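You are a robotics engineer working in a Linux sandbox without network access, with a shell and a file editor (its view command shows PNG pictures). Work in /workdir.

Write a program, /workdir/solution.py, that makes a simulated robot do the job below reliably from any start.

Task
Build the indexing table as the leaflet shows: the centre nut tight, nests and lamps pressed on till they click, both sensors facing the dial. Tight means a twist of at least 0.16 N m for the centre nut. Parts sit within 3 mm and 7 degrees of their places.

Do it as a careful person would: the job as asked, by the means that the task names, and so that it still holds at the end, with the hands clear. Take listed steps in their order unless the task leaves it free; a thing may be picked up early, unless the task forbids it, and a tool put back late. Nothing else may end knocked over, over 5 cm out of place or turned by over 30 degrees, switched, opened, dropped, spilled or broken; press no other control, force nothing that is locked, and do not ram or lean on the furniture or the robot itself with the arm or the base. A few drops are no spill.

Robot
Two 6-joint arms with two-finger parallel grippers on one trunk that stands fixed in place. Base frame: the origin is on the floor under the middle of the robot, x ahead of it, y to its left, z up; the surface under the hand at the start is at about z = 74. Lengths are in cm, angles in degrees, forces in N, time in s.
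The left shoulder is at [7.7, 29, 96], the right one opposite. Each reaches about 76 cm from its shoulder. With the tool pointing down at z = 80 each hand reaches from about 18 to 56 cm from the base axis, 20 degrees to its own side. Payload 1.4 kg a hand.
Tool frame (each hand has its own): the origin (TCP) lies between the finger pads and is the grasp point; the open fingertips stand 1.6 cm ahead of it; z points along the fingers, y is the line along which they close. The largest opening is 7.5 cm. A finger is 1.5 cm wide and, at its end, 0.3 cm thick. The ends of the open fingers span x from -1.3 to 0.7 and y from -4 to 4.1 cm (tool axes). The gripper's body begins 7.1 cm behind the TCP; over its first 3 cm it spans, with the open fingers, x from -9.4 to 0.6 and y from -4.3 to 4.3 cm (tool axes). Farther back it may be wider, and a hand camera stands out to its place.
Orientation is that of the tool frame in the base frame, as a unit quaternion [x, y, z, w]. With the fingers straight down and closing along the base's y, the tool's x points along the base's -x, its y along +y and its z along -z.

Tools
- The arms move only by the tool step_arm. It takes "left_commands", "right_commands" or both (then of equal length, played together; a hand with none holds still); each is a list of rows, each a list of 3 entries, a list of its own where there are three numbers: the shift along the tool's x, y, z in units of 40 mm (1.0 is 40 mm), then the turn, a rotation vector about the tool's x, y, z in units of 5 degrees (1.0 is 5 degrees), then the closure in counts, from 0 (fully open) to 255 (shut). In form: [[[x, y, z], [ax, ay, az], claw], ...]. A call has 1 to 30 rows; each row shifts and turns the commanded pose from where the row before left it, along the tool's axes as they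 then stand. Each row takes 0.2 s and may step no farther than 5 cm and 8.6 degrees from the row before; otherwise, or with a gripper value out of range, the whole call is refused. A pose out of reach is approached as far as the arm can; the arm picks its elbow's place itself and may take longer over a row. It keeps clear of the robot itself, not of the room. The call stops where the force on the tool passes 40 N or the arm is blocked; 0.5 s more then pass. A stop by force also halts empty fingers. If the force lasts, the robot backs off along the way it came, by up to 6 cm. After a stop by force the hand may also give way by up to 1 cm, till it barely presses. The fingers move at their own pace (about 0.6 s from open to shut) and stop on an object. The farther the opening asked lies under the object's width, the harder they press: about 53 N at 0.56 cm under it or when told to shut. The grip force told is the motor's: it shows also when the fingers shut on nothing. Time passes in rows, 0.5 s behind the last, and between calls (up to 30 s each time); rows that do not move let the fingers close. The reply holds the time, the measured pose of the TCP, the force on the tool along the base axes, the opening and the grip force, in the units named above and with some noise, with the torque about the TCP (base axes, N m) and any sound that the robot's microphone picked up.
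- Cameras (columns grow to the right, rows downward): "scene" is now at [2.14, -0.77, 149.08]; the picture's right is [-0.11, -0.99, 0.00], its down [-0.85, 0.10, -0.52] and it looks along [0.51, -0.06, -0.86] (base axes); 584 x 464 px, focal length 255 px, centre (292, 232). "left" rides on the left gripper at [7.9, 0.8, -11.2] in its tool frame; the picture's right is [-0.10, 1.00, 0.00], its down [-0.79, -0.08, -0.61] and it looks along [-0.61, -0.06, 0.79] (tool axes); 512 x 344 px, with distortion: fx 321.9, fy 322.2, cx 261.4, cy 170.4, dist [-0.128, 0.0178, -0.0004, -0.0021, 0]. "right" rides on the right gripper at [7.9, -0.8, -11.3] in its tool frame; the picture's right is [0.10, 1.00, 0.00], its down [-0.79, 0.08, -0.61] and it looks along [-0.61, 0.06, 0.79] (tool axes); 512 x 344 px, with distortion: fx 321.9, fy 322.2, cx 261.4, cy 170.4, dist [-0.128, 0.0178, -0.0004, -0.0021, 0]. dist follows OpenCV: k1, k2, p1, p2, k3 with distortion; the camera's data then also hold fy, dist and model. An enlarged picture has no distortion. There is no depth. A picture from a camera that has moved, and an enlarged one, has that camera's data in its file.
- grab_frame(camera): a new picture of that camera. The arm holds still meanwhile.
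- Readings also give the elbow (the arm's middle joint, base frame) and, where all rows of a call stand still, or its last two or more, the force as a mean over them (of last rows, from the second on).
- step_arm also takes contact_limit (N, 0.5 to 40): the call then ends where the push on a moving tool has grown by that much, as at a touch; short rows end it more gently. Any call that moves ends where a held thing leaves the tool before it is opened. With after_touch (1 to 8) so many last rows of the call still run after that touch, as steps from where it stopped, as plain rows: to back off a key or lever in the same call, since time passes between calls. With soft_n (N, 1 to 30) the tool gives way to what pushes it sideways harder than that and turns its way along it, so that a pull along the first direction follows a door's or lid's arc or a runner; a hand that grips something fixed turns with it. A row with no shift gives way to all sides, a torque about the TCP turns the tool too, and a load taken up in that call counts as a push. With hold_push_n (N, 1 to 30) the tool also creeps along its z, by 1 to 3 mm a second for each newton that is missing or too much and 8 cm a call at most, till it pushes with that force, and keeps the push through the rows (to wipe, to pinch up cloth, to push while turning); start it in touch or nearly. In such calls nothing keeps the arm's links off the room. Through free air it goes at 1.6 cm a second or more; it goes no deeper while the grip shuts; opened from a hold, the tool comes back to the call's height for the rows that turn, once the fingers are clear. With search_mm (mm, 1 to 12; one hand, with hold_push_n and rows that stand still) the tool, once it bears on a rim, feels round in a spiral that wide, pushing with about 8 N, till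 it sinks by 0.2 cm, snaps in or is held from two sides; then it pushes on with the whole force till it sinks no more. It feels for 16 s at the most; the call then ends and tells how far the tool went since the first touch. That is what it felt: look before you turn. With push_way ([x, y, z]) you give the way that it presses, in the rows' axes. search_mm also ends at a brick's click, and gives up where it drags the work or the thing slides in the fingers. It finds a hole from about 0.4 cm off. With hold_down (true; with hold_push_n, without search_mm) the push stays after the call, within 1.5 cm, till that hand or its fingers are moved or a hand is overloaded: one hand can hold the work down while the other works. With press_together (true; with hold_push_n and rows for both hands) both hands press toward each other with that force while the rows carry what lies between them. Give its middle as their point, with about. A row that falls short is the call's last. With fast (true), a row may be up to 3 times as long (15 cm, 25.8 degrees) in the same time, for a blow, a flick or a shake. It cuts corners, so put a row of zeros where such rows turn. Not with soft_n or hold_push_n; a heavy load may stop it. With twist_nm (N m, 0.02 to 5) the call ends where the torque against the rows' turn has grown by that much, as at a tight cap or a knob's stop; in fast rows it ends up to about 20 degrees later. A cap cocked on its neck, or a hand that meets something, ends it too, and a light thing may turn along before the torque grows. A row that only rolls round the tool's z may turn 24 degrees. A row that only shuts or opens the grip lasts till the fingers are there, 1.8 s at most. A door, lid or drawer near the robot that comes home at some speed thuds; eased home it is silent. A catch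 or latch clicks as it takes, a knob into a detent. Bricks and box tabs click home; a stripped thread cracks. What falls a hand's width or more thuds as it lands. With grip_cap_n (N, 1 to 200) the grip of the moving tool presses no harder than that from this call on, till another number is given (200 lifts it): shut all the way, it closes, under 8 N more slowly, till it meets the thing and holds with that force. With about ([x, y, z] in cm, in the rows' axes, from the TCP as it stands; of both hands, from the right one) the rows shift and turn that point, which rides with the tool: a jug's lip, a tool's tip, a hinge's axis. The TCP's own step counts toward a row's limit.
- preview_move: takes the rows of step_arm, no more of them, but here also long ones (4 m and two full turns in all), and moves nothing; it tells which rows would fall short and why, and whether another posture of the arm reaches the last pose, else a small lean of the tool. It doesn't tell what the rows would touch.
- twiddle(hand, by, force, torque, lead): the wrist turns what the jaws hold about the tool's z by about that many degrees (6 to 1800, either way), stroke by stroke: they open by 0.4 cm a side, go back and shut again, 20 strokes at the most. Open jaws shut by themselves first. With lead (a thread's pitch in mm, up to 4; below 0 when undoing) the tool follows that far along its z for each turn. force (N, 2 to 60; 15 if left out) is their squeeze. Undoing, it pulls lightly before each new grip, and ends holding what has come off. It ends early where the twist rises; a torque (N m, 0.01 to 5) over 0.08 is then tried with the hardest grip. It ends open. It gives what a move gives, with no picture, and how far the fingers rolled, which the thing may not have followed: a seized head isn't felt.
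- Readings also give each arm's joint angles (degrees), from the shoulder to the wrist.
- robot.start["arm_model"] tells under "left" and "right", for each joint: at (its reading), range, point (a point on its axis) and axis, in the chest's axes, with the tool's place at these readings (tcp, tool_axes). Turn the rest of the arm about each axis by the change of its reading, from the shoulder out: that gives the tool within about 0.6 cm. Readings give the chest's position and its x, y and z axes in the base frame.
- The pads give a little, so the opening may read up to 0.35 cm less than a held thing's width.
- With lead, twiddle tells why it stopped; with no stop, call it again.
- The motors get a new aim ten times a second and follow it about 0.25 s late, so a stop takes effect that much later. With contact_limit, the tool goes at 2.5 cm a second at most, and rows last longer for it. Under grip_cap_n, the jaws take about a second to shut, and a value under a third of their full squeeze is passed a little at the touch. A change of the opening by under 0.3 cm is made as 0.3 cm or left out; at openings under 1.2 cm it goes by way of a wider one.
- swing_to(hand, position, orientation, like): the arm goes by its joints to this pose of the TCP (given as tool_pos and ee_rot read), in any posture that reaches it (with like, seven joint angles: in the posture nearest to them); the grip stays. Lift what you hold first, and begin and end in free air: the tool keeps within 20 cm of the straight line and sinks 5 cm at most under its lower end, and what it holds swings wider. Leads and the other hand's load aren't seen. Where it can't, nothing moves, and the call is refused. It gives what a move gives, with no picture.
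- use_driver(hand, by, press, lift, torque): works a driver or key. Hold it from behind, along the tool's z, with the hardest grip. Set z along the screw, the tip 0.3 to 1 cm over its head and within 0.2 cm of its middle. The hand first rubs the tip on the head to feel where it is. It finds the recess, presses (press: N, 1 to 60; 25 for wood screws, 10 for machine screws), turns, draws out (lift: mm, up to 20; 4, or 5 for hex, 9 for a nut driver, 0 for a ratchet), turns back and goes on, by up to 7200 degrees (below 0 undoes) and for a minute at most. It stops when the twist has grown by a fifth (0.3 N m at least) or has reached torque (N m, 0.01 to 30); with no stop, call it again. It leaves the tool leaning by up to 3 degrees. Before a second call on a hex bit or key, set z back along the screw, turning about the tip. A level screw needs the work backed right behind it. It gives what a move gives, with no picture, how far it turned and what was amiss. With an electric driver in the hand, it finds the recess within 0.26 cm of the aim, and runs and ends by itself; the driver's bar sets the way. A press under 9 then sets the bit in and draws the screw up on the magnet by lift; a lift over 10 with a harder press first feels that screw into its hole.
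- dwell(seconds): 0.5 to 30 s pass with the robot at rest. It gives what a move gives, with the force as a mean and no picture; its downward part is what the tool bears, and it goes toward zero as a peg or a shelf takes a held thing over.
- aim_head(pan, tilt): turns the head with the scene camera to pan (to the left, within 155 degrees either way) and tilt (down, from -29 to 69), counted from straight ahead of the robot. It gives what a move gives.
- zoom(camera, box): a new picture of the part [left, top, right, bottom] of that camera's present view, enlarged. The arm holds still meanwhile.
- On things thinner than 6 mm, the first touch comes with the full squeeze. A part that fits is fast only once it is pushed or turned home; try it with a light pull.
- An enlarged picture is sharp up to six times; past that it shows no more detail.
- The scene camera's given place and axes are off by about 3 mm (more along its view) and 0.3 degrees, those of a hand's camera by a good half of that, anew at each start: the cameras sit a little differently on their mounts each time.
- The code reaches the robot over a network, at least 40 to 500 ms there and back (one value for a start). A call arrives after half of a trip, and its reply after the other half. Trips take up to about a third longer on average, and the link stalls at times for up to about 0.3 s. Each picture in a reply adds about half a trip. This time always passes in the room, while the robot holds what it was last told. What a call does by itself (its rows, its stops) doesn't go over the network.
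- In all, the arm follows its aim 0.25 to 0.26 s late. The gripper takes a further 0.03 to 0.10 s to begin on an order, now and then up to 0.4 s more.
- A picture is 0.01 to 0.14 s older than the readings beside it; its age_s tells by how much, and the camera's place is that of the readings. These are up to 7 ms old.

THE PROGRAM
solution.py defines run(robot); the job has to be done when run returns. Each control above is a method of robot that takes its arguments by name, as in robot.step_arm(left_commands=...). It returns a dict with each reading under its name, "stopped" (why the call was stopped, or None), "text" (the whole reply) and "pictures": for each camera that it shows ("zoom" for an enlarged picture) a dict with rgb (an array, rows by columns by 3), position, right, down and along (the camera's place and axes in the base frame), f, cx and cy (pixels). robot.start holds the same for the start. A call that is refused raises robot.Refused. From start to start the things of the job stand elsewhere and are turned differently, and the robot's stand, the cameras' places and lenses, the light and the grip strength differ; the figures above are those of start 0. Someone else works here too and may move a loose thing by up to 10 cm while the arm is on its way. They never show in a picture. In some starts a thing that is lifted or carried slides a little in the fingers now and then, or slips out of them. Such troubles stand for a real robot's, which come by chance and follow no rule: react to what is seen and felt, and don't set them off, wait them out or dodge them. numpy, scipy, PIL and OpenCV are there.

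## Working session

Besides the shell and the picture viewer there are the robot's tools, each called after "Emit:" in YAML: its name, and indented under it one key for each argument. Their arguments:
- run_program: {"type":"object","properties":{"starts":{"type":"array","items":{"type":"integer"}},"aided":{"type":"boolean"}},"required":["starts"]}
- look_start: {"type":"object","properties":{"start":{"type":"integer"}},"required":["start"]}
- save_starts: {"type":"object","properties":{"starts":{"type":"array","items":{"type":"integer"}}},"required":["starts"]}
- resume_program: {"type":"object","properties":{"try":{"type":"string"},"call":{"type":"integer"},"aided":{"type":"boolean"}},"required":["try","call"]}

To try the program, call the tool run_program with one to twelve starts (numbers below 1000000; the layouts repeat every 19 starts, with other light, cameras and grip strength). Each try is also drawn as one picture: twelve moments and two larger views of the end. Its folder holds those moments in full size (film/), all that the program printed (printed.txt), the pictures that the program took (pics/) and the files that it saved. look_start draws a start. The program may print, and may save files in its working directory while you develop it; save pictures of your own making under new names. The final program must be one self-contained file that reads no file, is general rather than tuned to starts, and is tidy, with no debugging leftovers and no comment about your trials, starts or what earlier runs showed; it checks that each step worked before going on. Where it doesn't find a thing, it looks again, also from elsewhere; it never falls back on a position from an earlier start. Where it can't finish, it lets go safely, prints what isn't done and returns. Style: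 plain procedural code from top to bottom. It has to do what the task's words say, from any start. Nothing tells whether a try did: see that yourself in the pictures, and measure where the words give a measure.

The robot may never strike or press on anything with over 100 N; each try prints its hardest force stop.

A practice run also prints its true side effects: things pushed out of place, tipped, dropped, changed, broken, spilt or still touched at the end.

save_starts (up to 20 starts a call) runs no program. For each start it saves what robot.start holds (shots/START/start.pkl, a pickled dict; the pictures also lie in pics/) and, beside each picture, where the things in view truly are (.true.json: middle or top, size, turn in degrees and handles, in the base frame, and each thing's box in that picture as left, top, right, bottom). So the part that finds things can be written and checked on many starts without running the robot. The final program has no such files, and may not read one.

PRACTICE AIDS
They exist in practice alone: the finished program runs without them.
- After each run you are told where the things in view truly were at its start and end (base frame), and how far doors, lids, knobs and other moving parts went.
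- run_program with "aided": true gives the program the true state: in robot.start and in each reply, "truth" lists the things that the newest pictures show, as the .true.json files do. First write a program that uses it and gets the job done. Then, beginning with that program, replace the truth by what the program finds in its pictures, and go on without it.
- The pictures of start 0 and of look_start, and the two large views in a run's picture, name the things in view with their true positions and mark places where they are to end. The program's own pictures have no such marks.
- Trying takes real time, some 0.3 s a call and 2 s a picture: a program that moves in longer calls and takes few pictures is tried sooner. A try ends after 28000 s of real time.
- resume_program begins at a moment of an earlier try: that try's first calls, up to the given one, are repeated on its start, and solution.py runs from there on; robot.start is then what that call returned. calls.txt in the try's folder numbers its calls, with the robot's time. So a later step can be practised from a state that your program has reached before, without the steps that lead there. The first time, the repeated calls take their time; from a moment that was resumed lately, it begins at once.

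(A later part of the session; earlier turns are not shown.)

View /workdir/v/a.png

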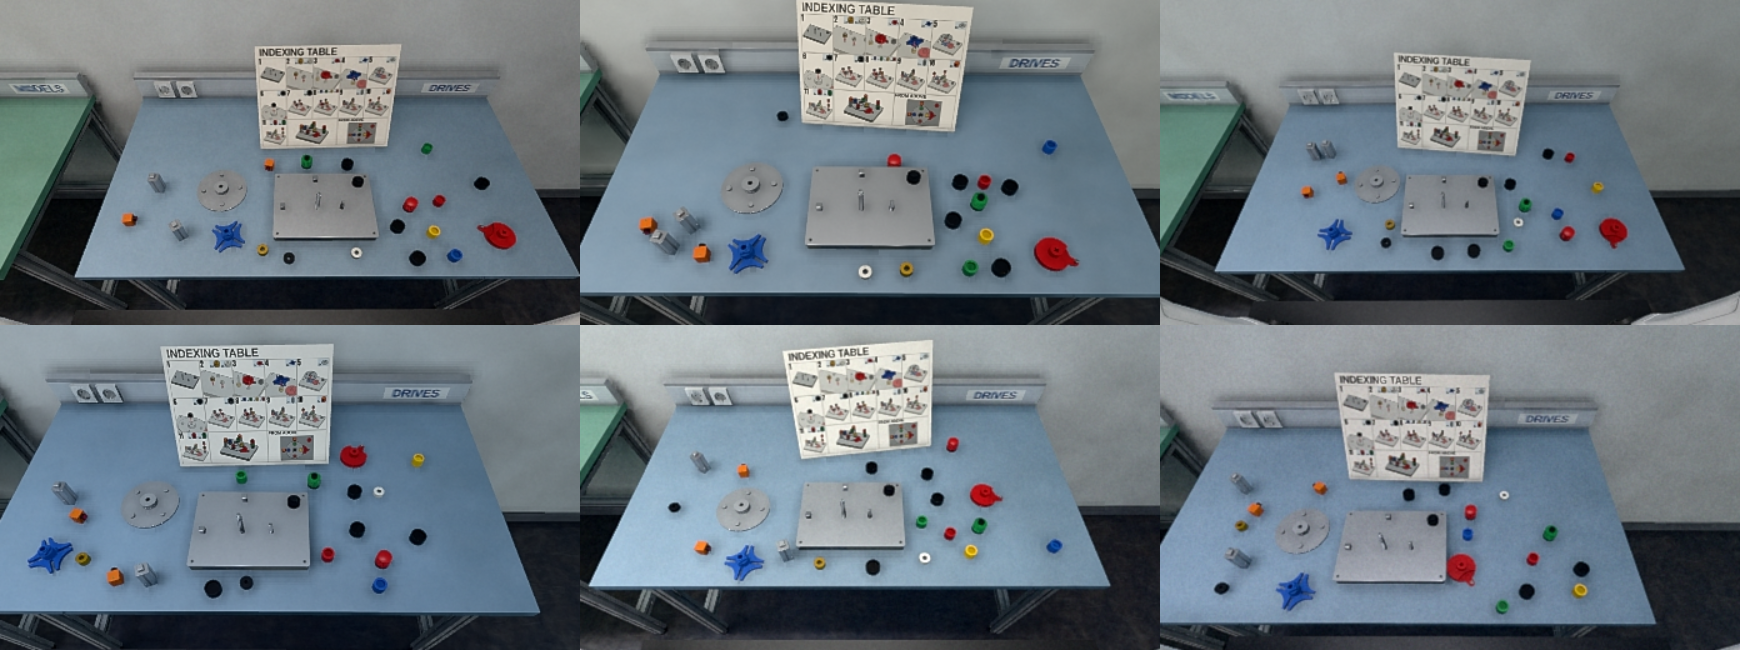

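View /workdir/v/b.png

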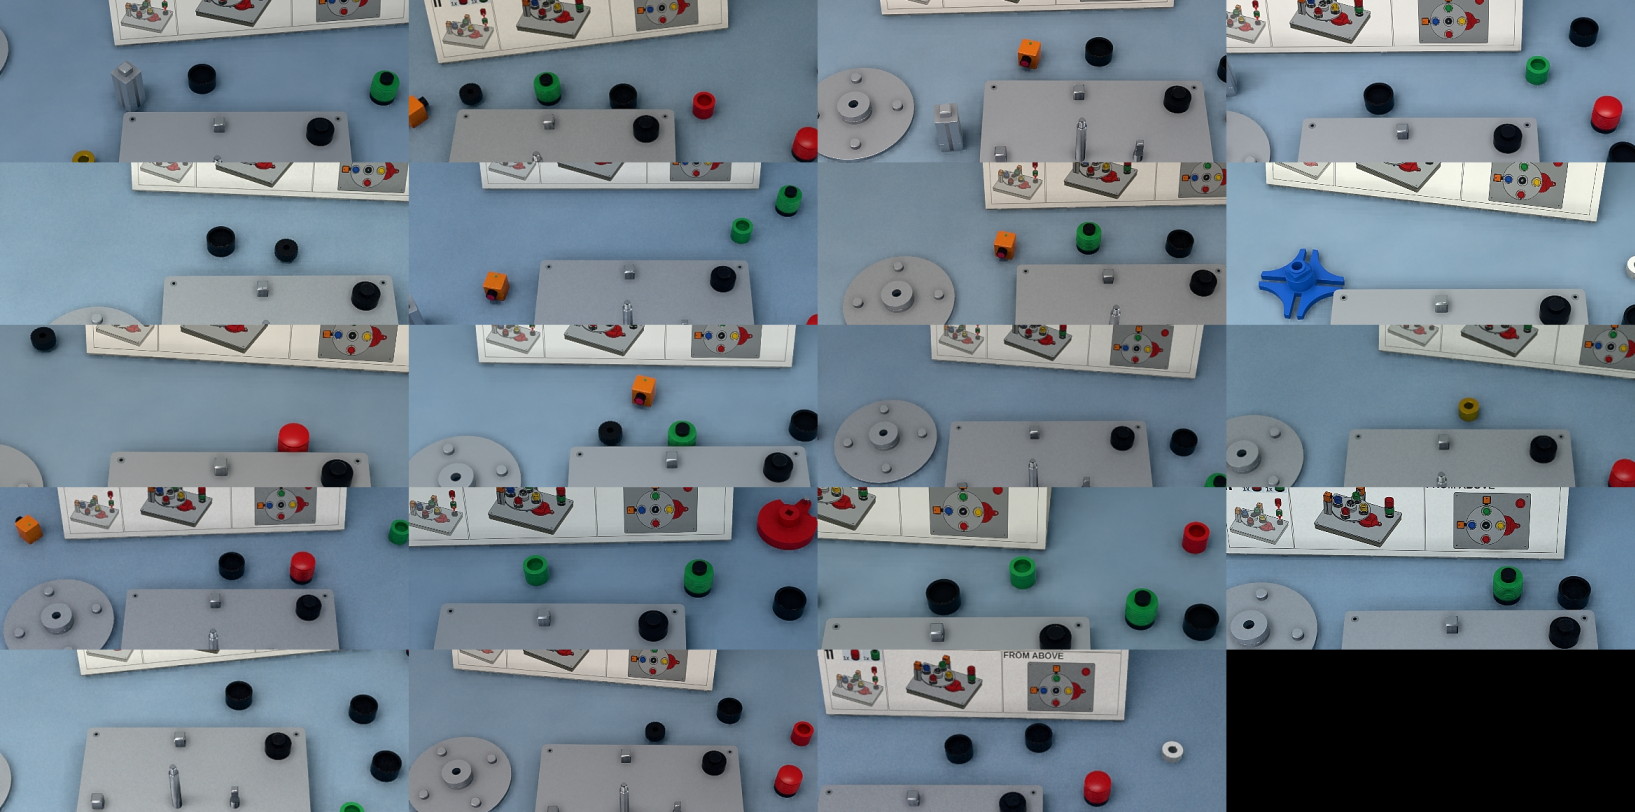

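```bash
cd /workdir && ls && cat dev.py
```

```text
a1.py
a2.py
a3.py
a4.py
a5.py
cal.pkl
cal2.pkl
dev.py
e1.py
e2.py
e3.py
e4.py
mont.py
pics
runs
shots
solution.py
start0
v
vis.py
import numpy as np, cv2, time, pickle
from scipy.spatial.transform import Rotation as Rot
np.set_printoptions(precision=2,suppress=True,linewidth=170)
SIDE={'left':1,'right':-1}
DOWN=np.diag([-1.,1,-1])
def rot(axis,deg): 
    return Rot.from_euler(axis,deg,degrees=True).as_matrix()
def rv(R): return np.degrees(Rot.from_matrix(R).as_rotvec())
def fk(h,q):
    Rz=rot('z',q[0]); p=np.array([2.,0,0])+rot('y',q[1])@[0,0,26.4]+rot('y',q[1]+q[2])@[-6,0,24.5]
    Ra=rot('y',q[1]+q[2]+q[3]); p=p+Ra@[0,0,7.4]; R=Ra@rot('x',q[4])@rot('z',q[5]); p=p+R@[4.4,0,16.63]
    return Rz@p+[6,30*SIDE[h],96],Rz@R
FORE=np.hypot(6,24.5); BEND=np.degrees(np.arctan2(6,24.5))
def ik(h,p,R):
    W=p-R@[4.4,0,16.63]-[6,30*SIDE[h],96]
    psi=np.degrees(np.arctan2(W[1],W[0]))
    a,b,g=Rot.from_matrix(rot('z',-psi)@R).as_euler('YXZ',degrees=True); a%=360
    r=np.hypot(W[0],W[1])-2-7.4*np.sin(np.radians(a)); z=W[2]-7.4*np.cos(np.radians(a))
    d=np.hypot(r,z); c=(d*d-26.4**2-FORE**2)/(2*26.4*FORE)
    e=np.arccos(np.clip(c,-1,1)); q2=np.degrees(np.arctan2(r,z)-np.arctan2(FORE*np.sin(e),26.4+FORE*np.cos(e)))
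    q3=np.degrees(e)+BEND
    return np.array([psi,q2,q3,a-q2-q3,b,g]),d
def pose(r,h):
    return np.array(r[h+'_tool_pos']), Rot.from_quat(r[h+'_ee_rot']).as_matrix()
def rows_to(p0,R0,p1,R1,grip=0,step=3.0):
    v=rv(R0.T@R1)
    n=int(max(1,np.ceil(np.linalg.norm(p1-p0)/step),np.ceil(np.linalg.norm(v)/8)))
    rows=[];R=R0
    for i in range(n):
        rows.append([list(R.T@(p1-p0)/n/4),list(v/n/5),grip])
        R=R@Rot.from_rotvec(np.radians(v)/n).as_matrix()
    return rows
class Dev:
    def __init__(s,robot):
        s.robot=robot; s.r=robot.start; s.cmd={h:pose(s.r,h) for h in SIDE}; s.grip={h:0 for h in SIDE}; s.pics=[]; s.f=open('log.txt','w')
    def log(s,*a): print(*a,file=s.f,flush=True)
    def go(s,h,p,R,grip=None,step=3.0,**kw):
        if grip is not None: s.grip[h]=grip
        p=np.array(p,float)
        rows=rows_to(*s.cmd[h],p,R,s.grip[h],step)
        for i in range(0,len(rows),30): s.r=s.robot.step_arm(**{h+'_commands':rows[i:i+30]},**kw)
        s.cmd[h]=(p,R); return s.r
    def keep(s,pic,cam,tag):
        pic=dict(pic); pic['cam']=cam; pic['tag']=tag; pic['r']={k:v for k,v in s.r.items() if k not in('pictures','text')}; s.pics.append(pic); return pic
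    def grab(s,cam,tag=''): return s.keep(s.robot.grab_frame(camera=cam)['pictures'][cam],cam,tag)
    def zoom(s,cam,box,tag=''): return s.keep(s.robot.zoom(camera=cam,box=[float(b) for b in box])['pictures']['zoom'],cam,tag)
    def save(s): pickle.dump(s.pics,open('pics.pkl','wb'))
def project(pic,X):
    Y=(np.atleast_2d(X)-pic['position'])@np.array([pic['right'],pic['down'],pic['along']]).T
    x=Y[:,:2]/Y[:,2:]
    if 'dist' in pic:
        k1,k2,p1,p2,_=pic['dist']; r2=(x*x).sum(1); a,b=x.T; g=1+k1*r2+k2*r2*r2
        x=np.stack([a*g+2*p1*a*b+p2*(r2+2*a*a),b*g+p1*(r2+2*b*b)+2*p2*a*b],1)
    return x*[pic['f'],pic.get('fy',pic['f'])]+[pic['cx'],pic['cy']]
def ray(pic,uv):
    uv=np.atleast_2d(uv).astype(float); x=(uv-[pic['cx'],pic['cy']])/[pic['f'],pic.get('fy',pic['f'])]
    if 'dist' in pic: x=cv2.undistortPoints(x[:,None],np.eye(3),np.array(pic['dist']))[:,0]
    return np.c_[x,np.ones(len(x))]@np.array([pic['right'],pic['down'],pic['along']])
def onplane(pic,uv,z):
    d=ray(pic,uv); return pic['position']+d*((z-pic['position'][2])/d[:,2:])
def box_at(pic,X,mag):
    H,W=pic['rgb'].shape[:2]; u,v=project(pic,X)[0]; w,h=W/mag,H/mag
    l=np.clip(u-w/2,0,W-w); t=np.clip(v-h/2,0,H-h); return [l,t,l+w,t+h]
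```

```bash
cd /workdir && cat vis.py && cat a1.py && cat a5.py
```

```text
from dev import *
def frame(p=(0,0,0),R=np.eye(3)):
    T=np.eye(4); T[:3,:3]=R; T[:3,3]=p; return T
def flat(x,y,z=0,yaw=0): return frame((x,y,z),rot('z',yaw))
def apply(T,X): return np.asarray(X,float)@T[:3,:3].T+T[:3,3]
def inv(T): return frame(-T[:3,:3].T@T[:3,3],T[:3,:3].T)
def nudge(T,d):
    return T@frame(d[:3],Rot.from_rotvec(np.radians(d[3:])).as_matrix())
def circle(r,n=40,a0=0,a1=360):
    a=np.radians(np.linspace(a0,a1,n,endpoint=False)); return r*np.c_[np.cos(a),np.sin(a)]
def square(w,d=None):
    d=d or w; return np.array([[1,-1],[1,1],[-1,1],[-1,-1]])*[w/2,d/2]
def solid(outline,z0,z1,T=np.eye(4),lines='tfs',per=None,hides=True):
    outline=np.asarray(outline,float); step=np.roll(outline,-1,0)-outline
    length=np.linalg.norm(step,axis=1); tang=step/length[:,None]; normal=tang[:,::-1]*[1,-1]
    count=np.maximum(1,np.round(length/0.3+0.013).astype(int)) if per is None else np.full(len(outline),per)
    side=np.repeat(np.arange(len(outline)),count); share=np.concatenate([(np.arange(n)+.5)/n for n in count])
    planes=np.r_[np.c_[normal,np.zeros(len(normal)),-(normal*outline).sum(1)],[[0,0,1,-z1],[0,0,-1,z0]]]
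    return dict(outline=outline,normal=normal,pts=outline[side]+step[side]*share[:,None],tang=tang[side],side=side,z=(z0,z1),T=T,lines=lines,planes=planes if hides and z1>z0 else None)
def cyl(d,z0,z1,T=np.eye(4),lines='tfs',n=32):
    s=solid(circle(d/2/np.cos(np.pi/n),n),z0,z1,T,lines,1); s['r']=d/2; return s
def mark(outline,z,T=np.eye(4)): return solid(outline,z,z,T,'t')
def placed(model,T): return [dict(s,T=T@s['T']) for s in model]
def model_edges(model,eye,nv=8):
    X,D,V,I=[],[],[],[]
    for i,s in enumerate(model):
        e=apply(inv(s['T']),eye); z0,z1=s['z']; n=len(s['pts'])
        facing=((e[:2]-s['outline'])*s['normal']).sum(1)>0
        x,d,v=[],[],[]
        for key,z,open_ in(('t',z1,e[2]>z1),('f',z0,e[2]<z0)):
            if key in s['lines']:
                x.append(np.c_[s['pts'],np.full(n,z)]); d.append(np.c_[s['tang'],np.zeros(n)]); v.append((facing[s['side']]&(z1>z0))|open_)
        if 's' in s['lines']:
            if 'r' in s:
                dist=np.hypot(*e[:2]); a=np.arctan2(e[1],e[0])+np.arccos(min(1,s['r']/dist))*np.array([1,-1])
                c=s['r']*np.c_[np.cos(a),np.sin(a)]; ok=np.full(2,dist>s['r'])
            else:
                c=s['outline']; ok=facing|np.roll(facing,1)
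            zs=z0+(z1-z0)*(np.arange(nv)+.5)/nv
            x.append(np.c_[np.repeat(c,nv,0),np.tile(zs,len(c))]); d.append(np.tile([0,0,1.],(nv*len(c),1))); v.append(np.repeat(ok,nv))
        if x:
            X.append(apply(s['T'],np.vstack(x))); D.append(np.vstack(d)@s['T'][:3,:3].T); V.append(np.concatenate(v)); I.append(np.full(len(V[-1]),i))
    return np.vstack(X),np.vstack(D),np.concatenate(V),np.concatenate(I)
def hidden(X,eye,solids,grow=-0.03):
    out=np.zeros(len(X),bool)
    for s in solids:
        if s['planes'] is None: continue
        P=s['planes']@inv(s['T']); a=X@P[:,:3].T+P[:,3]-grow; b=P[:,:3]@eye+P[:,3]-grow
        t=a/np.where(np.abs(a-b)<1e-9,1e-9,a-b)
        enter=np.where((a>0)&(b<=0),t,0).max(1); leave=np.where((a<=0)&(b>0),t,1).min(1)
        out|=(enter<leave)&~((a>0)&(b>0)).any(1)
    return out
def smooth(pic):
    if 'soft' not in pic: pic['soft']=cv2.GaussianBlur(pic['rgb'].astype(np.float32),(0,0),0.8)
    return pic['soft']
def image_lines(pic,X,D):
    u=project(pic,X); t=project(pic,X+0.01*D)-u; t/=np.linalg.norm(t,axis=1)[:,None]+1e-12
    return u,t[:,::-1]*[1,-1]
def in_view(pic,X,m=3):
    H,W=pic['rgb'].shape[:2]; u=project(pic,X); Y=X-pic['position']
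    return (Y@pic['along']>0.55*np.linalg.norm(Y,axis=1))&(u[:,0]>m)&(u[:,0]<W-1-m)&(u[:,1]>m)&(u[:,1]<H-1-m)
def profile(pic,u,n,reach):
    s=np.arange(-reach-1,reach+2); t=n[:,::-1]*[1,-1]; acc=0
    for k in(-1.5,0,1.5):
        g=(u[:,None]+s[None,:,None]*n[:,None]+k*t[:,None]).astype(np.float32)
        acc=acc+cv2.remap(smooth(pic),g[...,0],g[...,1],cv2.INTER_LINEAR,borderMode=cv2.BORDER_REPLICATE)/3
    return np.linalg.norm(acc[:,2:]-acc[:,:-2],axis=2)/2
def find_edges(pic,u,n,reach,floor=2.0):
    g=profile(pic,u,n,reach+1); s=np.arange(-reach,reach+1); l,c,r=g[:,:-2],g[:,1:-1],g[:,2:]
    score=np.where((c>=l)&(c>r)&(c>floor),c/(c+12)*np.exp(-(s/reach)**2),0); k=score.argmax(1); i=np.arange(len(u))
    l,c,r=l[i,k],c[i,k],r[i,k]
    return s[k]+0.5*(l-r)/np.minimum(l-2*c+r,-1e-6)*(score[i,k]>0),np.where(score[i,k]>0,c/(c+6),0)
def oriented(pic):
    if 'oriented' not in pic:
        im=smooth(pic); gx=cv2.Sobel(im,-1,1,0)/8; gy=cv2.Sobel(im,-1,0,1)/8; maps=[]
        total=np.linalg.norm(np.dstack([gx,gy]),axis=2)
        for a in np.arange(8)*np.pi/8:
            g=np.linalg.norm(gx*np.cos(a)+gy*np.sin(a),axis=2)
            maps.append(cv2.GaussianBlur(((g/(total+1e-3))**8*total/(total+8)).astype(np.float32),(0,0),1.5))
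        pic['oriented']=np.array(maps)
    return pic['oriented']
def best_shift(pic,u,n,reach,step=1):
    M=np.pad(oriented(pic),((0,0),(reach,reach),(reach,reach))); k=np.round(np.arctan2(n[:,1],n[:,0])/np.pi*8).astype(int)%8
    acc=0
    for (x,y),j in zip(np.round(u).astype(int),k): acc=acc+M[j,y:y+2*reach+1,x:x+2*reach+1]
    y,x=np.unravel_index(acc.argmax(),acc.shape); return np.array([x-reach,y-reach]),acc.max()/len(u)
def moved_cam(pic,E):
    return dict(pic,position=apply(E,pic['position']),**{k:E[:3,:3]@pic[k] for k in('right','down','along')})
def cam_frame(pic): return frame(pic['position'],np.array([pic['right'],pic['down'],pic['along']]).T)
def samples(pic,model,T,blockers=()):
    eye=apply(inv(T),pic['position']); X,D,V,I=model_edges(model,eye); k=np.flatnonzero(V)
    k=k[in_view(pic,apply(T,X[k]))]; k=k[~hidden(X[k],eye,model)]
    k=k[~hidden(apply(T,X[k]),pic['position'],blockers,0.1)]
    if 'mask' in pic:
        u=np.round(project(pic,apply(T,X[k]))).astype(int); k=k[~pic['mask'][u[:,1],u[:,0]]]
    return X[k],D[k],k
def fit(pic,model,T0,sigma,reaches=(8,5,3,3),blockers=(),T=None):
    T=T0 if T is None else T; sigma=np.array(sigma,float)
    for reach in reaches:
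        X,D,k=samples(pic,model,T,blockers)
        if len(X)<8: return T,0,9
        u,n=image_lines(pic,apply(T,X),D@T[:3,:3].T); off,w=find_edges(pic,u,n,reach)
        J=np.array([((project(pic,apply(nudge(T,e*1e-3),X))-u)*n).sum(1)/1e-3 for e in np.eye(6)]).T
        E=inv(T0)@T; now=np.r_[E[:3,3],rv(E[:3,:3])]; d=np.zeros(6)
        for c in(reach,reach/2,max(reach/4,0.7),max(reach/5,0.7)):
            W=w/(1+((off-J@d)/c)**2)**2/(2*c)**2
            d=np.linalg.solve(J.T@(W[:,None]*J)+np.diag(sigma**-2),J.T@(W*off)-now/sigma**2)
        T=nudge(T,d)
    res=np.abs(off-J@d)
    return T,np.mean((w>0)&(res<1.2)),np.median(res[w>0]) if (w>0).any() else 9
def draw(pic,items,sc=1,blockers=()):
    im=cv2.resize(np.ascontiguousarray(pic['rgb'][:,:,::-1]),None,fx=sc,fy=sc,interpolation=cv2.INTER_CUBIC)
    for (model,T),col in zip(items,[(0,255,255),(255,0,255),(0,255,0),(0,128,255)]*9):
        X,D,k=samples(pic,model,T,blockers)
        if len(X):
            for x,y in (project(pic,apply(T,X))+.5)*sc-.5: cv2.circle(im,(int(x*16),int(y*16)),12,col,-1,cv2.LINE_AA,4)
    return im
def sheet(ims,cols,fn='v/a.png',sc=1):
    h=max(i.shape[0] for i in ims); w=max(i.shape[1] for i in ims); M=np.zeros((-(-len(ims)//cols)*h,cols*w,3),np.uint8)
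    for k,i in enumerate(ims): r,c=divmod(k,cols); M[r*h:r*h+i.shape[0],c*w:c*w+i.shape[1]]=i
    cv2.imwrite(fn,cv2.resize(M,None,fx=sc,fy=sc,interpolation=cv2.INTER_AREA))
def fit_dims(make,dims,free,views,reaches=(5,3,3,2),verbose=True):
    # views: list of [pic,T,sigma]; each has its own pose
    dims=dict(dims); T0=[v[1].copy() for v in views]
    for reach in reaches:
        model=make(dims); alts=[make(dict(dims,**{f:dims[f]+1e-4})) for f in free]; blocks=[]
        for v in views:
            pic,T,sg=v; X,D,k=samples(pic,model,T); eye=apply(inv(T),pic['position'])
            u,n=image_lines(pic,apply(T,X),D@T[:3,:3].T); off,w=find_edges(pic,u,n,reach,1.0)
            J=np.array([((project(pic,apply(nudge(T,e*1e-3),X))-u)*n).sum(1)/1e-3 for e in np.eye(6)]).T
            K=np.array([((project(pic,apply(T,model_edges(m,eye)[0][k]))-u)*n).sum(1)/1e-4 for m in alts]).T
            blocks.append((J,K,off,w))
        nf=len(free); x=np.zeros(nf+6*len(views))
        for c in(reach,reach/2,1,0.8):
            H=np.zeros((len(x),len(x))); b=np.zeros(len(x)); H[:nf,:nf]+=np.eye(nf)/0.3**2
            for i,(J,K,off,w) in enumerate(blocks):
                idx=np.r_[np.arange(nf),nf+6*i+np.arange(6)]; A=np.c_[K,J]; W=w/(1+((off-A@x[idx])/c)**2)**2/c**2
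                H[np.ix_(idx,idx)]+=A.T@(W[:,None]*A); b[idx]+=A.T@(W*off)
                E=inv(T0[i])@views[i][1]; sg=np.array(views[i][2],float); H[idx[nf:],idx[nf:]]+=sg**-2; b[idx[nf:]]-=np.r_[E[:3,3],rv(E[:3,:3])]/sg**2
            x=np.linalg.solve(H,b)
        for j,f in enumerate(free): dims[f]+=x[j]
        for i,v in enumerate(views): v[1]=nudge(v[1],x[nf+6*i:nf+6*i+6])
    sd=np.sqrt(np.diag(np.linalg.inv(H))[:nf])
    if verbose: print(' '.join(f'{f}={dims[f]:.3f}({s:.3f})' for f,s in zip(free,sd)))
    return dims
from vis import *
# base frame: origin centre shaft at plate top; x away from robot, y to the left
B=dict(pw=28,pd=21,sx=13,sy=9.5,ox=1.5,oy=-2,sd=1.0,shd=1.2,shh=6.3,td=0.85,th=7.5,cy=-7,cd=1.2,ch=1.2,cs=0.85,ct=3.4,pg=1.4,ph=1.6,pr=9.5,lx=8.5,ly=-12.5,ld=3.4,lh=1.4,sd2=1.7,sh=2.2,pt=0.6,H=2.4,ins=0.3)
def make_base(d):
    O=flat(d['ox'],d['oy'])
    m=[solid(square(d['pd'],d['pw']),-d['pt'],0,O,'t',24),solid(square(d['pd']-2*d['ins'],d['pw']-2*d['ins']),-d['H'],-d['pt'],O,'f',24)]
    for a in(-1,1):
        for b in(-1,1): m.append(solid(circle(d['sd']/2,16),0,0,O@flat(a*d['sy'],b*d['sx']),'t',1))
    m+=[cyl(d['shd'],0,d['shh'],n=16),cyl(d['td'],d['shh'],d['th'],lines='ts',n=16),cyl(d['cd'],0,d['ch'],flat(0,d['cy']),n=16),solid(square(d['cs']),d['ch'],d['ct'],flat(0,d['cy']),'ts',3)]
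    m+=[solid(square(d['pg']),0,d['ph'],flat(*xy),per=4) for xy in((d['pr'],0),(0,d['pr']))]
    m+=[cyl(d['ld'],0,d['lh'],flat(d['lx'],d['ly'])),cyl(d['sd2'],d['lh'],d['sh'],flat(d['lx'],d['ly']),lines='ts')]
    return m
if __name__=='__main__':
    views=[];ims=[]
    for s,c in((14,(47.3,10.87)),(3,(47.2,5.3)),(7,(47,0.74))):
        P=pickle.load(open(f'runs/006_start{s}/pics.pkl','rb')); T=flat(c[0]-1.5,c[1]+2,76.4); m=make_base(B)
        pic=[p for p in P if p['tag']=='scall'][0]; T,q,r=fit(pic,m,T,[1,1,.01,.01,.01,3],(10,6,4,3)); print(T[:3,3],q,r)
        for p in P:
            if p['tag'][:2]=='sc': views.append([p,T,[1,1,.3,.3,.3,3]])
    d=fit_dims(make_base,B,[k for k in B if k not in('sx','pt','ins')],views,(6,4,3,3))
    sheet([draw(v[0],[(make_base(d),v[1])]) for v in views[:6]],3)
from vis import *
def arc(c,r,a0,a1,n): 
    a=np.radians(np.linspace(a0,a1,n)); return np.c_[c[0]+r*np.cos(a),c[1]+r*np.sin(a)]
def ring(d,z,T=np.eye(4)): return solid(circle(d/2,24),z,z,T,'t',1)
def star(d):
    # slots along the diagonals
    R,w,ra=d['R'],d['w']/2,d['ra']; a=np.degrees(np.arccos((49+ra*ra-R*R)/(14*ra)))
    q=np.r_[arc((7,0),ra,180+a,180-a,14),np.array([[np.sqrt(R*R-w*w),-w],[d['s0'],-w],[d['s0'],w],[np.sqrt(R*R-w*w),w]])@rot('z',45)[:2,:2].T]
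    o=np.vstack([q@rot('z',90*k)[:2,:2].T for k in range(4)])
    s=solid(o,0,d['t'],lines='t',per=2,hides=False)
    return [s,solid(o[:13]*1,0,0,lines=''),cyl(d['hd'],d['t'],d['hh']),solid(square(d['sq']),d['hh'],d['sh'],per=4),cyl(d['cd'],d['sh'],d['H'],lines='ts'),ring(d['hole'],d['H'])]
def crank(d):
    ra=d['ra'];r=d['D']/2; a=np.degrees(np.arccos((49+ra*ra-r*r)/(14*ra))); b=np.degrees(np.arccos((49+r*r-ra*ra)/(14*r)))
    o=np.r_[arc((0,0),r,b,360-b,40)[:-1],arc((7,0),ra,180+a,180-a,12)[:-1]]
    return [solid(o,d['t'],d['t2'],lines='t',per=1,hides=False),cyl(d['D'],0,d['t'],lines='f',n=48),cyl(d['hd'],d['t2'],d['H']),solid(square(d['sq']),d['H'],d['H'],lines='t',per=3),cyl(d['pd'],d['t'],d['ph'],flat(4.95,0),n=12),cyl(d['ed'],0,d['t'],flat(4.95,0),n=16)]
def dial(d):
    return [cyl(d['D'],0,d['t'],n=64),cyl(d['hd'],d['t'],d['H']),ring(d['hole'],d['H'])]+[cyl(d['pd'],d['t'],d['ph'],flat(*(rot('z',90*k)@[d['pr'],0,0])[:2]),n=16) for k in range(4)]
def post(d): return [solid(square(d['w']),0,d['h'],per=6),solid(square(d['p']),d['h'],d['H'],per=4)]
def sensor(d): return [solid(square(d['w']),0,d['H'],per=6),cyl(d['ld'],d['w']/2,d['le'],frame((0,0,d['lz']),rot('y',90))),ring(d['id'],d['le'],frame((0,0,d['lz']),rot('y',90)))]
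def cup(d): return [cyl(d['D'],0,d['H']),ring(d['hole'],d['H'])]
def lamp(d): return [cyl(d['D0'],0,d['h0'],lines='fs'),cyl(d['D'],d['h0'],d['h']),cyl(d['sd'],d['h'],d['H'])]
M=dict(
 star=(star,dict(R=4.95,w=.9,ra=3.85,s0=1.6,t=.6,hd=2.8,hh=2.3,sq=1.9,sh=3.0,cd=1.9,H=3.6,hole=1.3),['H'],(37,26.3,45)),
 crank=(crank,dict(D=7.5,ra=5.1,t=.6,t2=1.4,hd=2.6,H=2.8,sq=.9,pd=.7,ph=1.4,ed=1.6),['D','H'],(33.4+.945,-23.6+.326,-161)),
 dial=(dial,dict(D=14.8,t=.6,hd=4,H=2.2,hole=1.2,pd=1.2,ph=1.2,pr=5.2),['D','H'],(53.5,30.6,173)),
 post=(post,dict(w=2.8,h=6.2,p=1.4,H=7.2),['w','H'],(48.8,48,178)),
 sensor=(sensor,dict(w=2.6,H=2.8,ld=1.5,le=2.2,lz=1.8,id=1.1),['w','H'],(35.4+.12,54.9+.43,-16-90)),
 nut=(cup,dict(D=3,H=1.6,hole=.85),['D'],(32.6,42.6,0)),
 nest=(cup,dict(D=3.8,H=1.9,hole=3.2),['D'],(44.1,-22.7,0)),
 wp=(cup,dict(D=3,H=2.4,hole=2),['D'],(50,-38.6,0)),
 lamp=(lamp,dict(D0=3.4,h0=.8,D=3.4,h=3.3,sd=1.8,H=4),['H'],(39.8,-39,0)),
 short=(cup,dict(D=2.8,H=1.2,hole=1.3),['D'],(40.9,-32.7,0)),
 tall=(cup,dict(D=2.8,H=1.8,hole=1.3),['D'],(29.1,49.5,0)))
P=pickle.load(open('runs/005_start3/pics.pkl','rb')); ims=[]
OFF={'left':[-0.12,0.1,0.47,0.54,-0.99,-1.07],'right':[0.54,0.04,0.12,-1.64,1.8,-1.99]}
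for name,(mk,d,fixed,(x,y,yaw)) in M.items():
    views=[]; m=mk(d); T=flat(x,y,74,yaw)
    for p in P:
        if 'dist' in p or p['tag'] not in(name,'sc'): continue
        if p['cam']!='scene':
            h=p['cam']; tool=frame(*pose(p['r'],h)); p=moved_cam(p,frame(*fk(h,ik(h,*pose(p['r'],h))[0]+OFF[h]))@inv(tool))
        if not in_view(p,np.array([[x,y,75.]]),30)[0]: continue
        X,D,k=samples(p,m,T); u,n=image_lines(p,apply(T,X),D@T[:3,:3].T); sh,sc=best_shift(p,u,n,20 if p['cam']=='scene' else 70)
        dist=(T[:3,3]-p['position'])@p['along']; T1=frame((sh[0]*p['right']+sh[1]*p['down'])*dist/p['f'])@T
        T1,q,r=fit(p,m,T1,[.5,.5,.3,.3,.3,2],(10,6,4)); views.append([p,T1,[.5,.5,.3,.3,.3,2]])
    print(name,len(views),end=' '); d=fit_dims(mk,d,[k for k in d if k not in fixed],views,(12,9,6,4,3,3))
    v=views[-1]; im=draw(v[0],[(mk(d),v[1])])
    if name not in('short','tall','nut'): ims.append(im[:346,:512])
    if name in('dial',): v=views[-2]; ims.append(draw(v[0],[(mk(d),v[1])])[:346,:512])
sheet(ims,3)
```

View /workdir/start0/pics/000_scene.png

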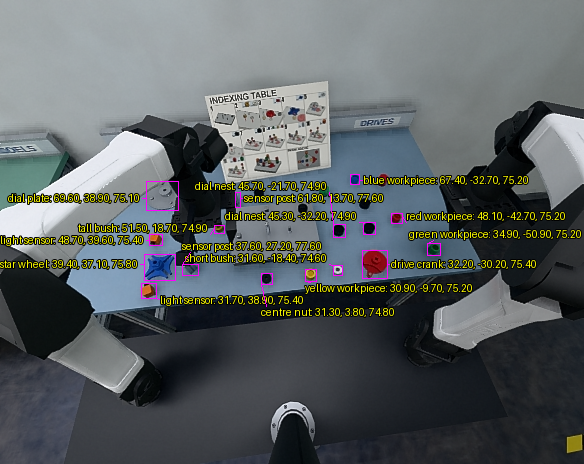

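```bash
cd /workdir && cat e4.py && python3 -c "
import pickle,cv2,numpy as np
P=pickle.load(open('runs/009_start0/pics.pkl','rb'))
print([(p['tag'],p['rgb'].shape,round(p['f'])) for p in P])
for p in P:
    if p['tag']=='leaf': cv2.imwrite('v/a.png',cv2.resize(p['rgb'][:,:,::-1],None,fx=2,fy=2,interpolation=cv2.INTER_CUBIC))
print(pickle.load(open('runs/009_start0/truth.pkl','rb')))
"; ls runs; ls pics | head; ls v
```

```text
def run(robot):
    D=Dev(robot); truth={}
    for h in SIDE:
        D.go(h,[14,58*SIDE[h],101],rot('z',60*SIDE[h])@DOWN,step=4.5)
    robot.aim_head(pan=0,tilt=58)
    sc=D.grab('scene','full')
    u=project(sc,[[x,y,z] for x in(22,82) for y in(-68,68) for z in(74,80)]); lo=np.maximum(u.min(0),0); hi=np.minimum(u.max(0),[584,464])
    size=np.array([146,116]); n=np.ceil((hi-lo)/(size-2)).astype(int)
    for l in np.linspace(lo[0],hi[0]-146,n[0]):
        for t in np.linspace(lo[1],hi[1]-116,n[1]):
            r=robot.zoom(camera='scene',box=[int(l),int(t),int(l)+146,int(t)+116]); D.keep(r['pictures']['zoom'],'scene','tile')
            for x in r.get('truth',[]): truth[(x['name'],tuple(x['centre']))]=x
    D.zoom('scene',box_at(sc,[72,4,82],4),'leaf')
    pickle.dump(list(truth.values()),open('truth.pkl','wb'))
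    D.save(); robot.aim_head(pan=0,tilt=-25)
[('full', (464, 584, 3), 255), ('tile', (464, 584, 3), 1021), ('tile', (464, 584, 3), 1021), ('tile', (464, 584, 3), 1021), ('tile', (464, 584, 3), 1021), ('tile', (464, 584, 3), 1021), ('tile', (464, 584, 3), 1021), ('tile', (464, 584, 3), 1021), ('tile', (464, 584, 3), 1021), ('leaf', (464, 584, 3), 1021)]
[{'name': 'short bush', 'centre': [31.6, -18.4, 74.6], 'size': [2.8, 2.8, 1.2], 'yaw': 41.0, 'tilt': 0, 'foot_top_z': [74.0, 75.2]}, {'name': 'tall bush', 'centre': [51.5, 18.7, 74.9], 'size': [2.8, 2.8, 1.8], 'yaw': -76.0, 'tilt': 0, 'foot_top_z': [74.0, 75.8]}, {'name': 'drive crank', 'centre': [32.2, -30.2, 75.4], 'size': [9.5, 7.5, 2.8], 'yaw': 146.0, 'tilt': 0, 'foot_top_z': [74.0, 76.8]}, {'name': 'star wheel', 'centre': [39.4, 37.1, 75.8], 'size': [8.0, 8.0, 3.6], 'yaw': 179.0, 'tilt': 0, 'foot_top_z': [74.0, 77.6]}, {'name': 'dial plate', 'centre': [69.6, 38.9, 75.1], 'size': [14.8, 14.8, 2.2], 'yaw': -157.0, 'tilt': 0, 'foot_top_z': [74.0, 76.2]}, {'name': 'red workpiece', 'centre': [48.1, -42.7, 75.2], 'size': [3.0, 3.0, 2.4], 'yaw': -153.0, 'tilt': 0, 'foot_top_z': [74.0, 76.4]}, {'name': 'yellow workpiece', 'centre': [30.9, -9.7, 75.2], 'size': [3.0, 3.0, 2.4], 'yaw': 45.0, 'tilt': 0, 'foot_top_z': [74.0, 76.4]}, {'name': 'green workpiece', 'centre': [34.9, -50.9, 75.2], 'size': [3.0, 3.0, 2.4], 'yaw': 61.0, 'tilt': 0, 'foot_top_z': [74.0, 76.4]}, {'name': 'blue workpiece', 'centre': [67.4, -32.7, 75.2], 'size': [3.0, 3.0, 2.4], 'yaw': -131.0, 'tilt': 0, 'foot_top_z': [74.0, 76.4]}, {'name': 'sensor post', 'centre': [37.6, 27.2, 77.6], 'size': [2.8, 2.8, 7.2], 'yaw': 137.0, 'tilt': 0, 'foot_top_z': [74.0, 81.2]}, {'name': 'light sensor', 'centre': [48.7, 39.6, 75.4], 'size': [2.6, 3.5, 2.8], 'yaw': -104.0, 'tilt':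 0, 'foot_top_z': [74.0, 76.8]}, {'name': 'sensor post', 'centre': [61.8, 13.7, 77.6], 'size': [2.8, 2.8, 7.2], 'yaw': -41.0, 'tilt': 0, 'foot_top_z': [74.0, 81.2]}, {'name': 'light sensor', 'centre': [31.7, 38.9, 75.4], 'size': [2.6, 3.5, 2.8], 'yaw': 109.0, 'tilt': 0, 'foot_top_z': [74.0, 76.8]}, {'name': 'centre nut', 'centre': [31.3, 3.8, 74.8], 'size': [3.0, 3.0, 1.6], 'yaw': 169.0, 'tilt': 0, 'foot_top_z': [74.0, 75.6]}, {'name': 'dial nest', 'centre': [45.3, -32.2, 74.9], 'size': [3.8, 3.8, 1.9], 'yaw': 119.0, 'tilt': 0, 'foot_top_z': [74.0, 75.9]}, {'name': 'dial nest', 'centre': [45.7, -21.7, 74.9], 'size': [3.8, 3.8, 1.9], 'yaw': 49.0, 'tilt': 0, 'foot_top_z': [74.0, 75.9]}]
002_start0
003_start3
004_start3
005_start3
006_start14
006_start3
006_start7
007_start7
008_start7
009_start0
009_start1
009_start2
009_start3
009_start4
009_start5
009_start6
009_start7
009_start8
009_start9
010_start10
010_start11
010_start12
010_start13
010_start14
010_start15
010_start16
010_start17
010_start18
a.png
b.png
```

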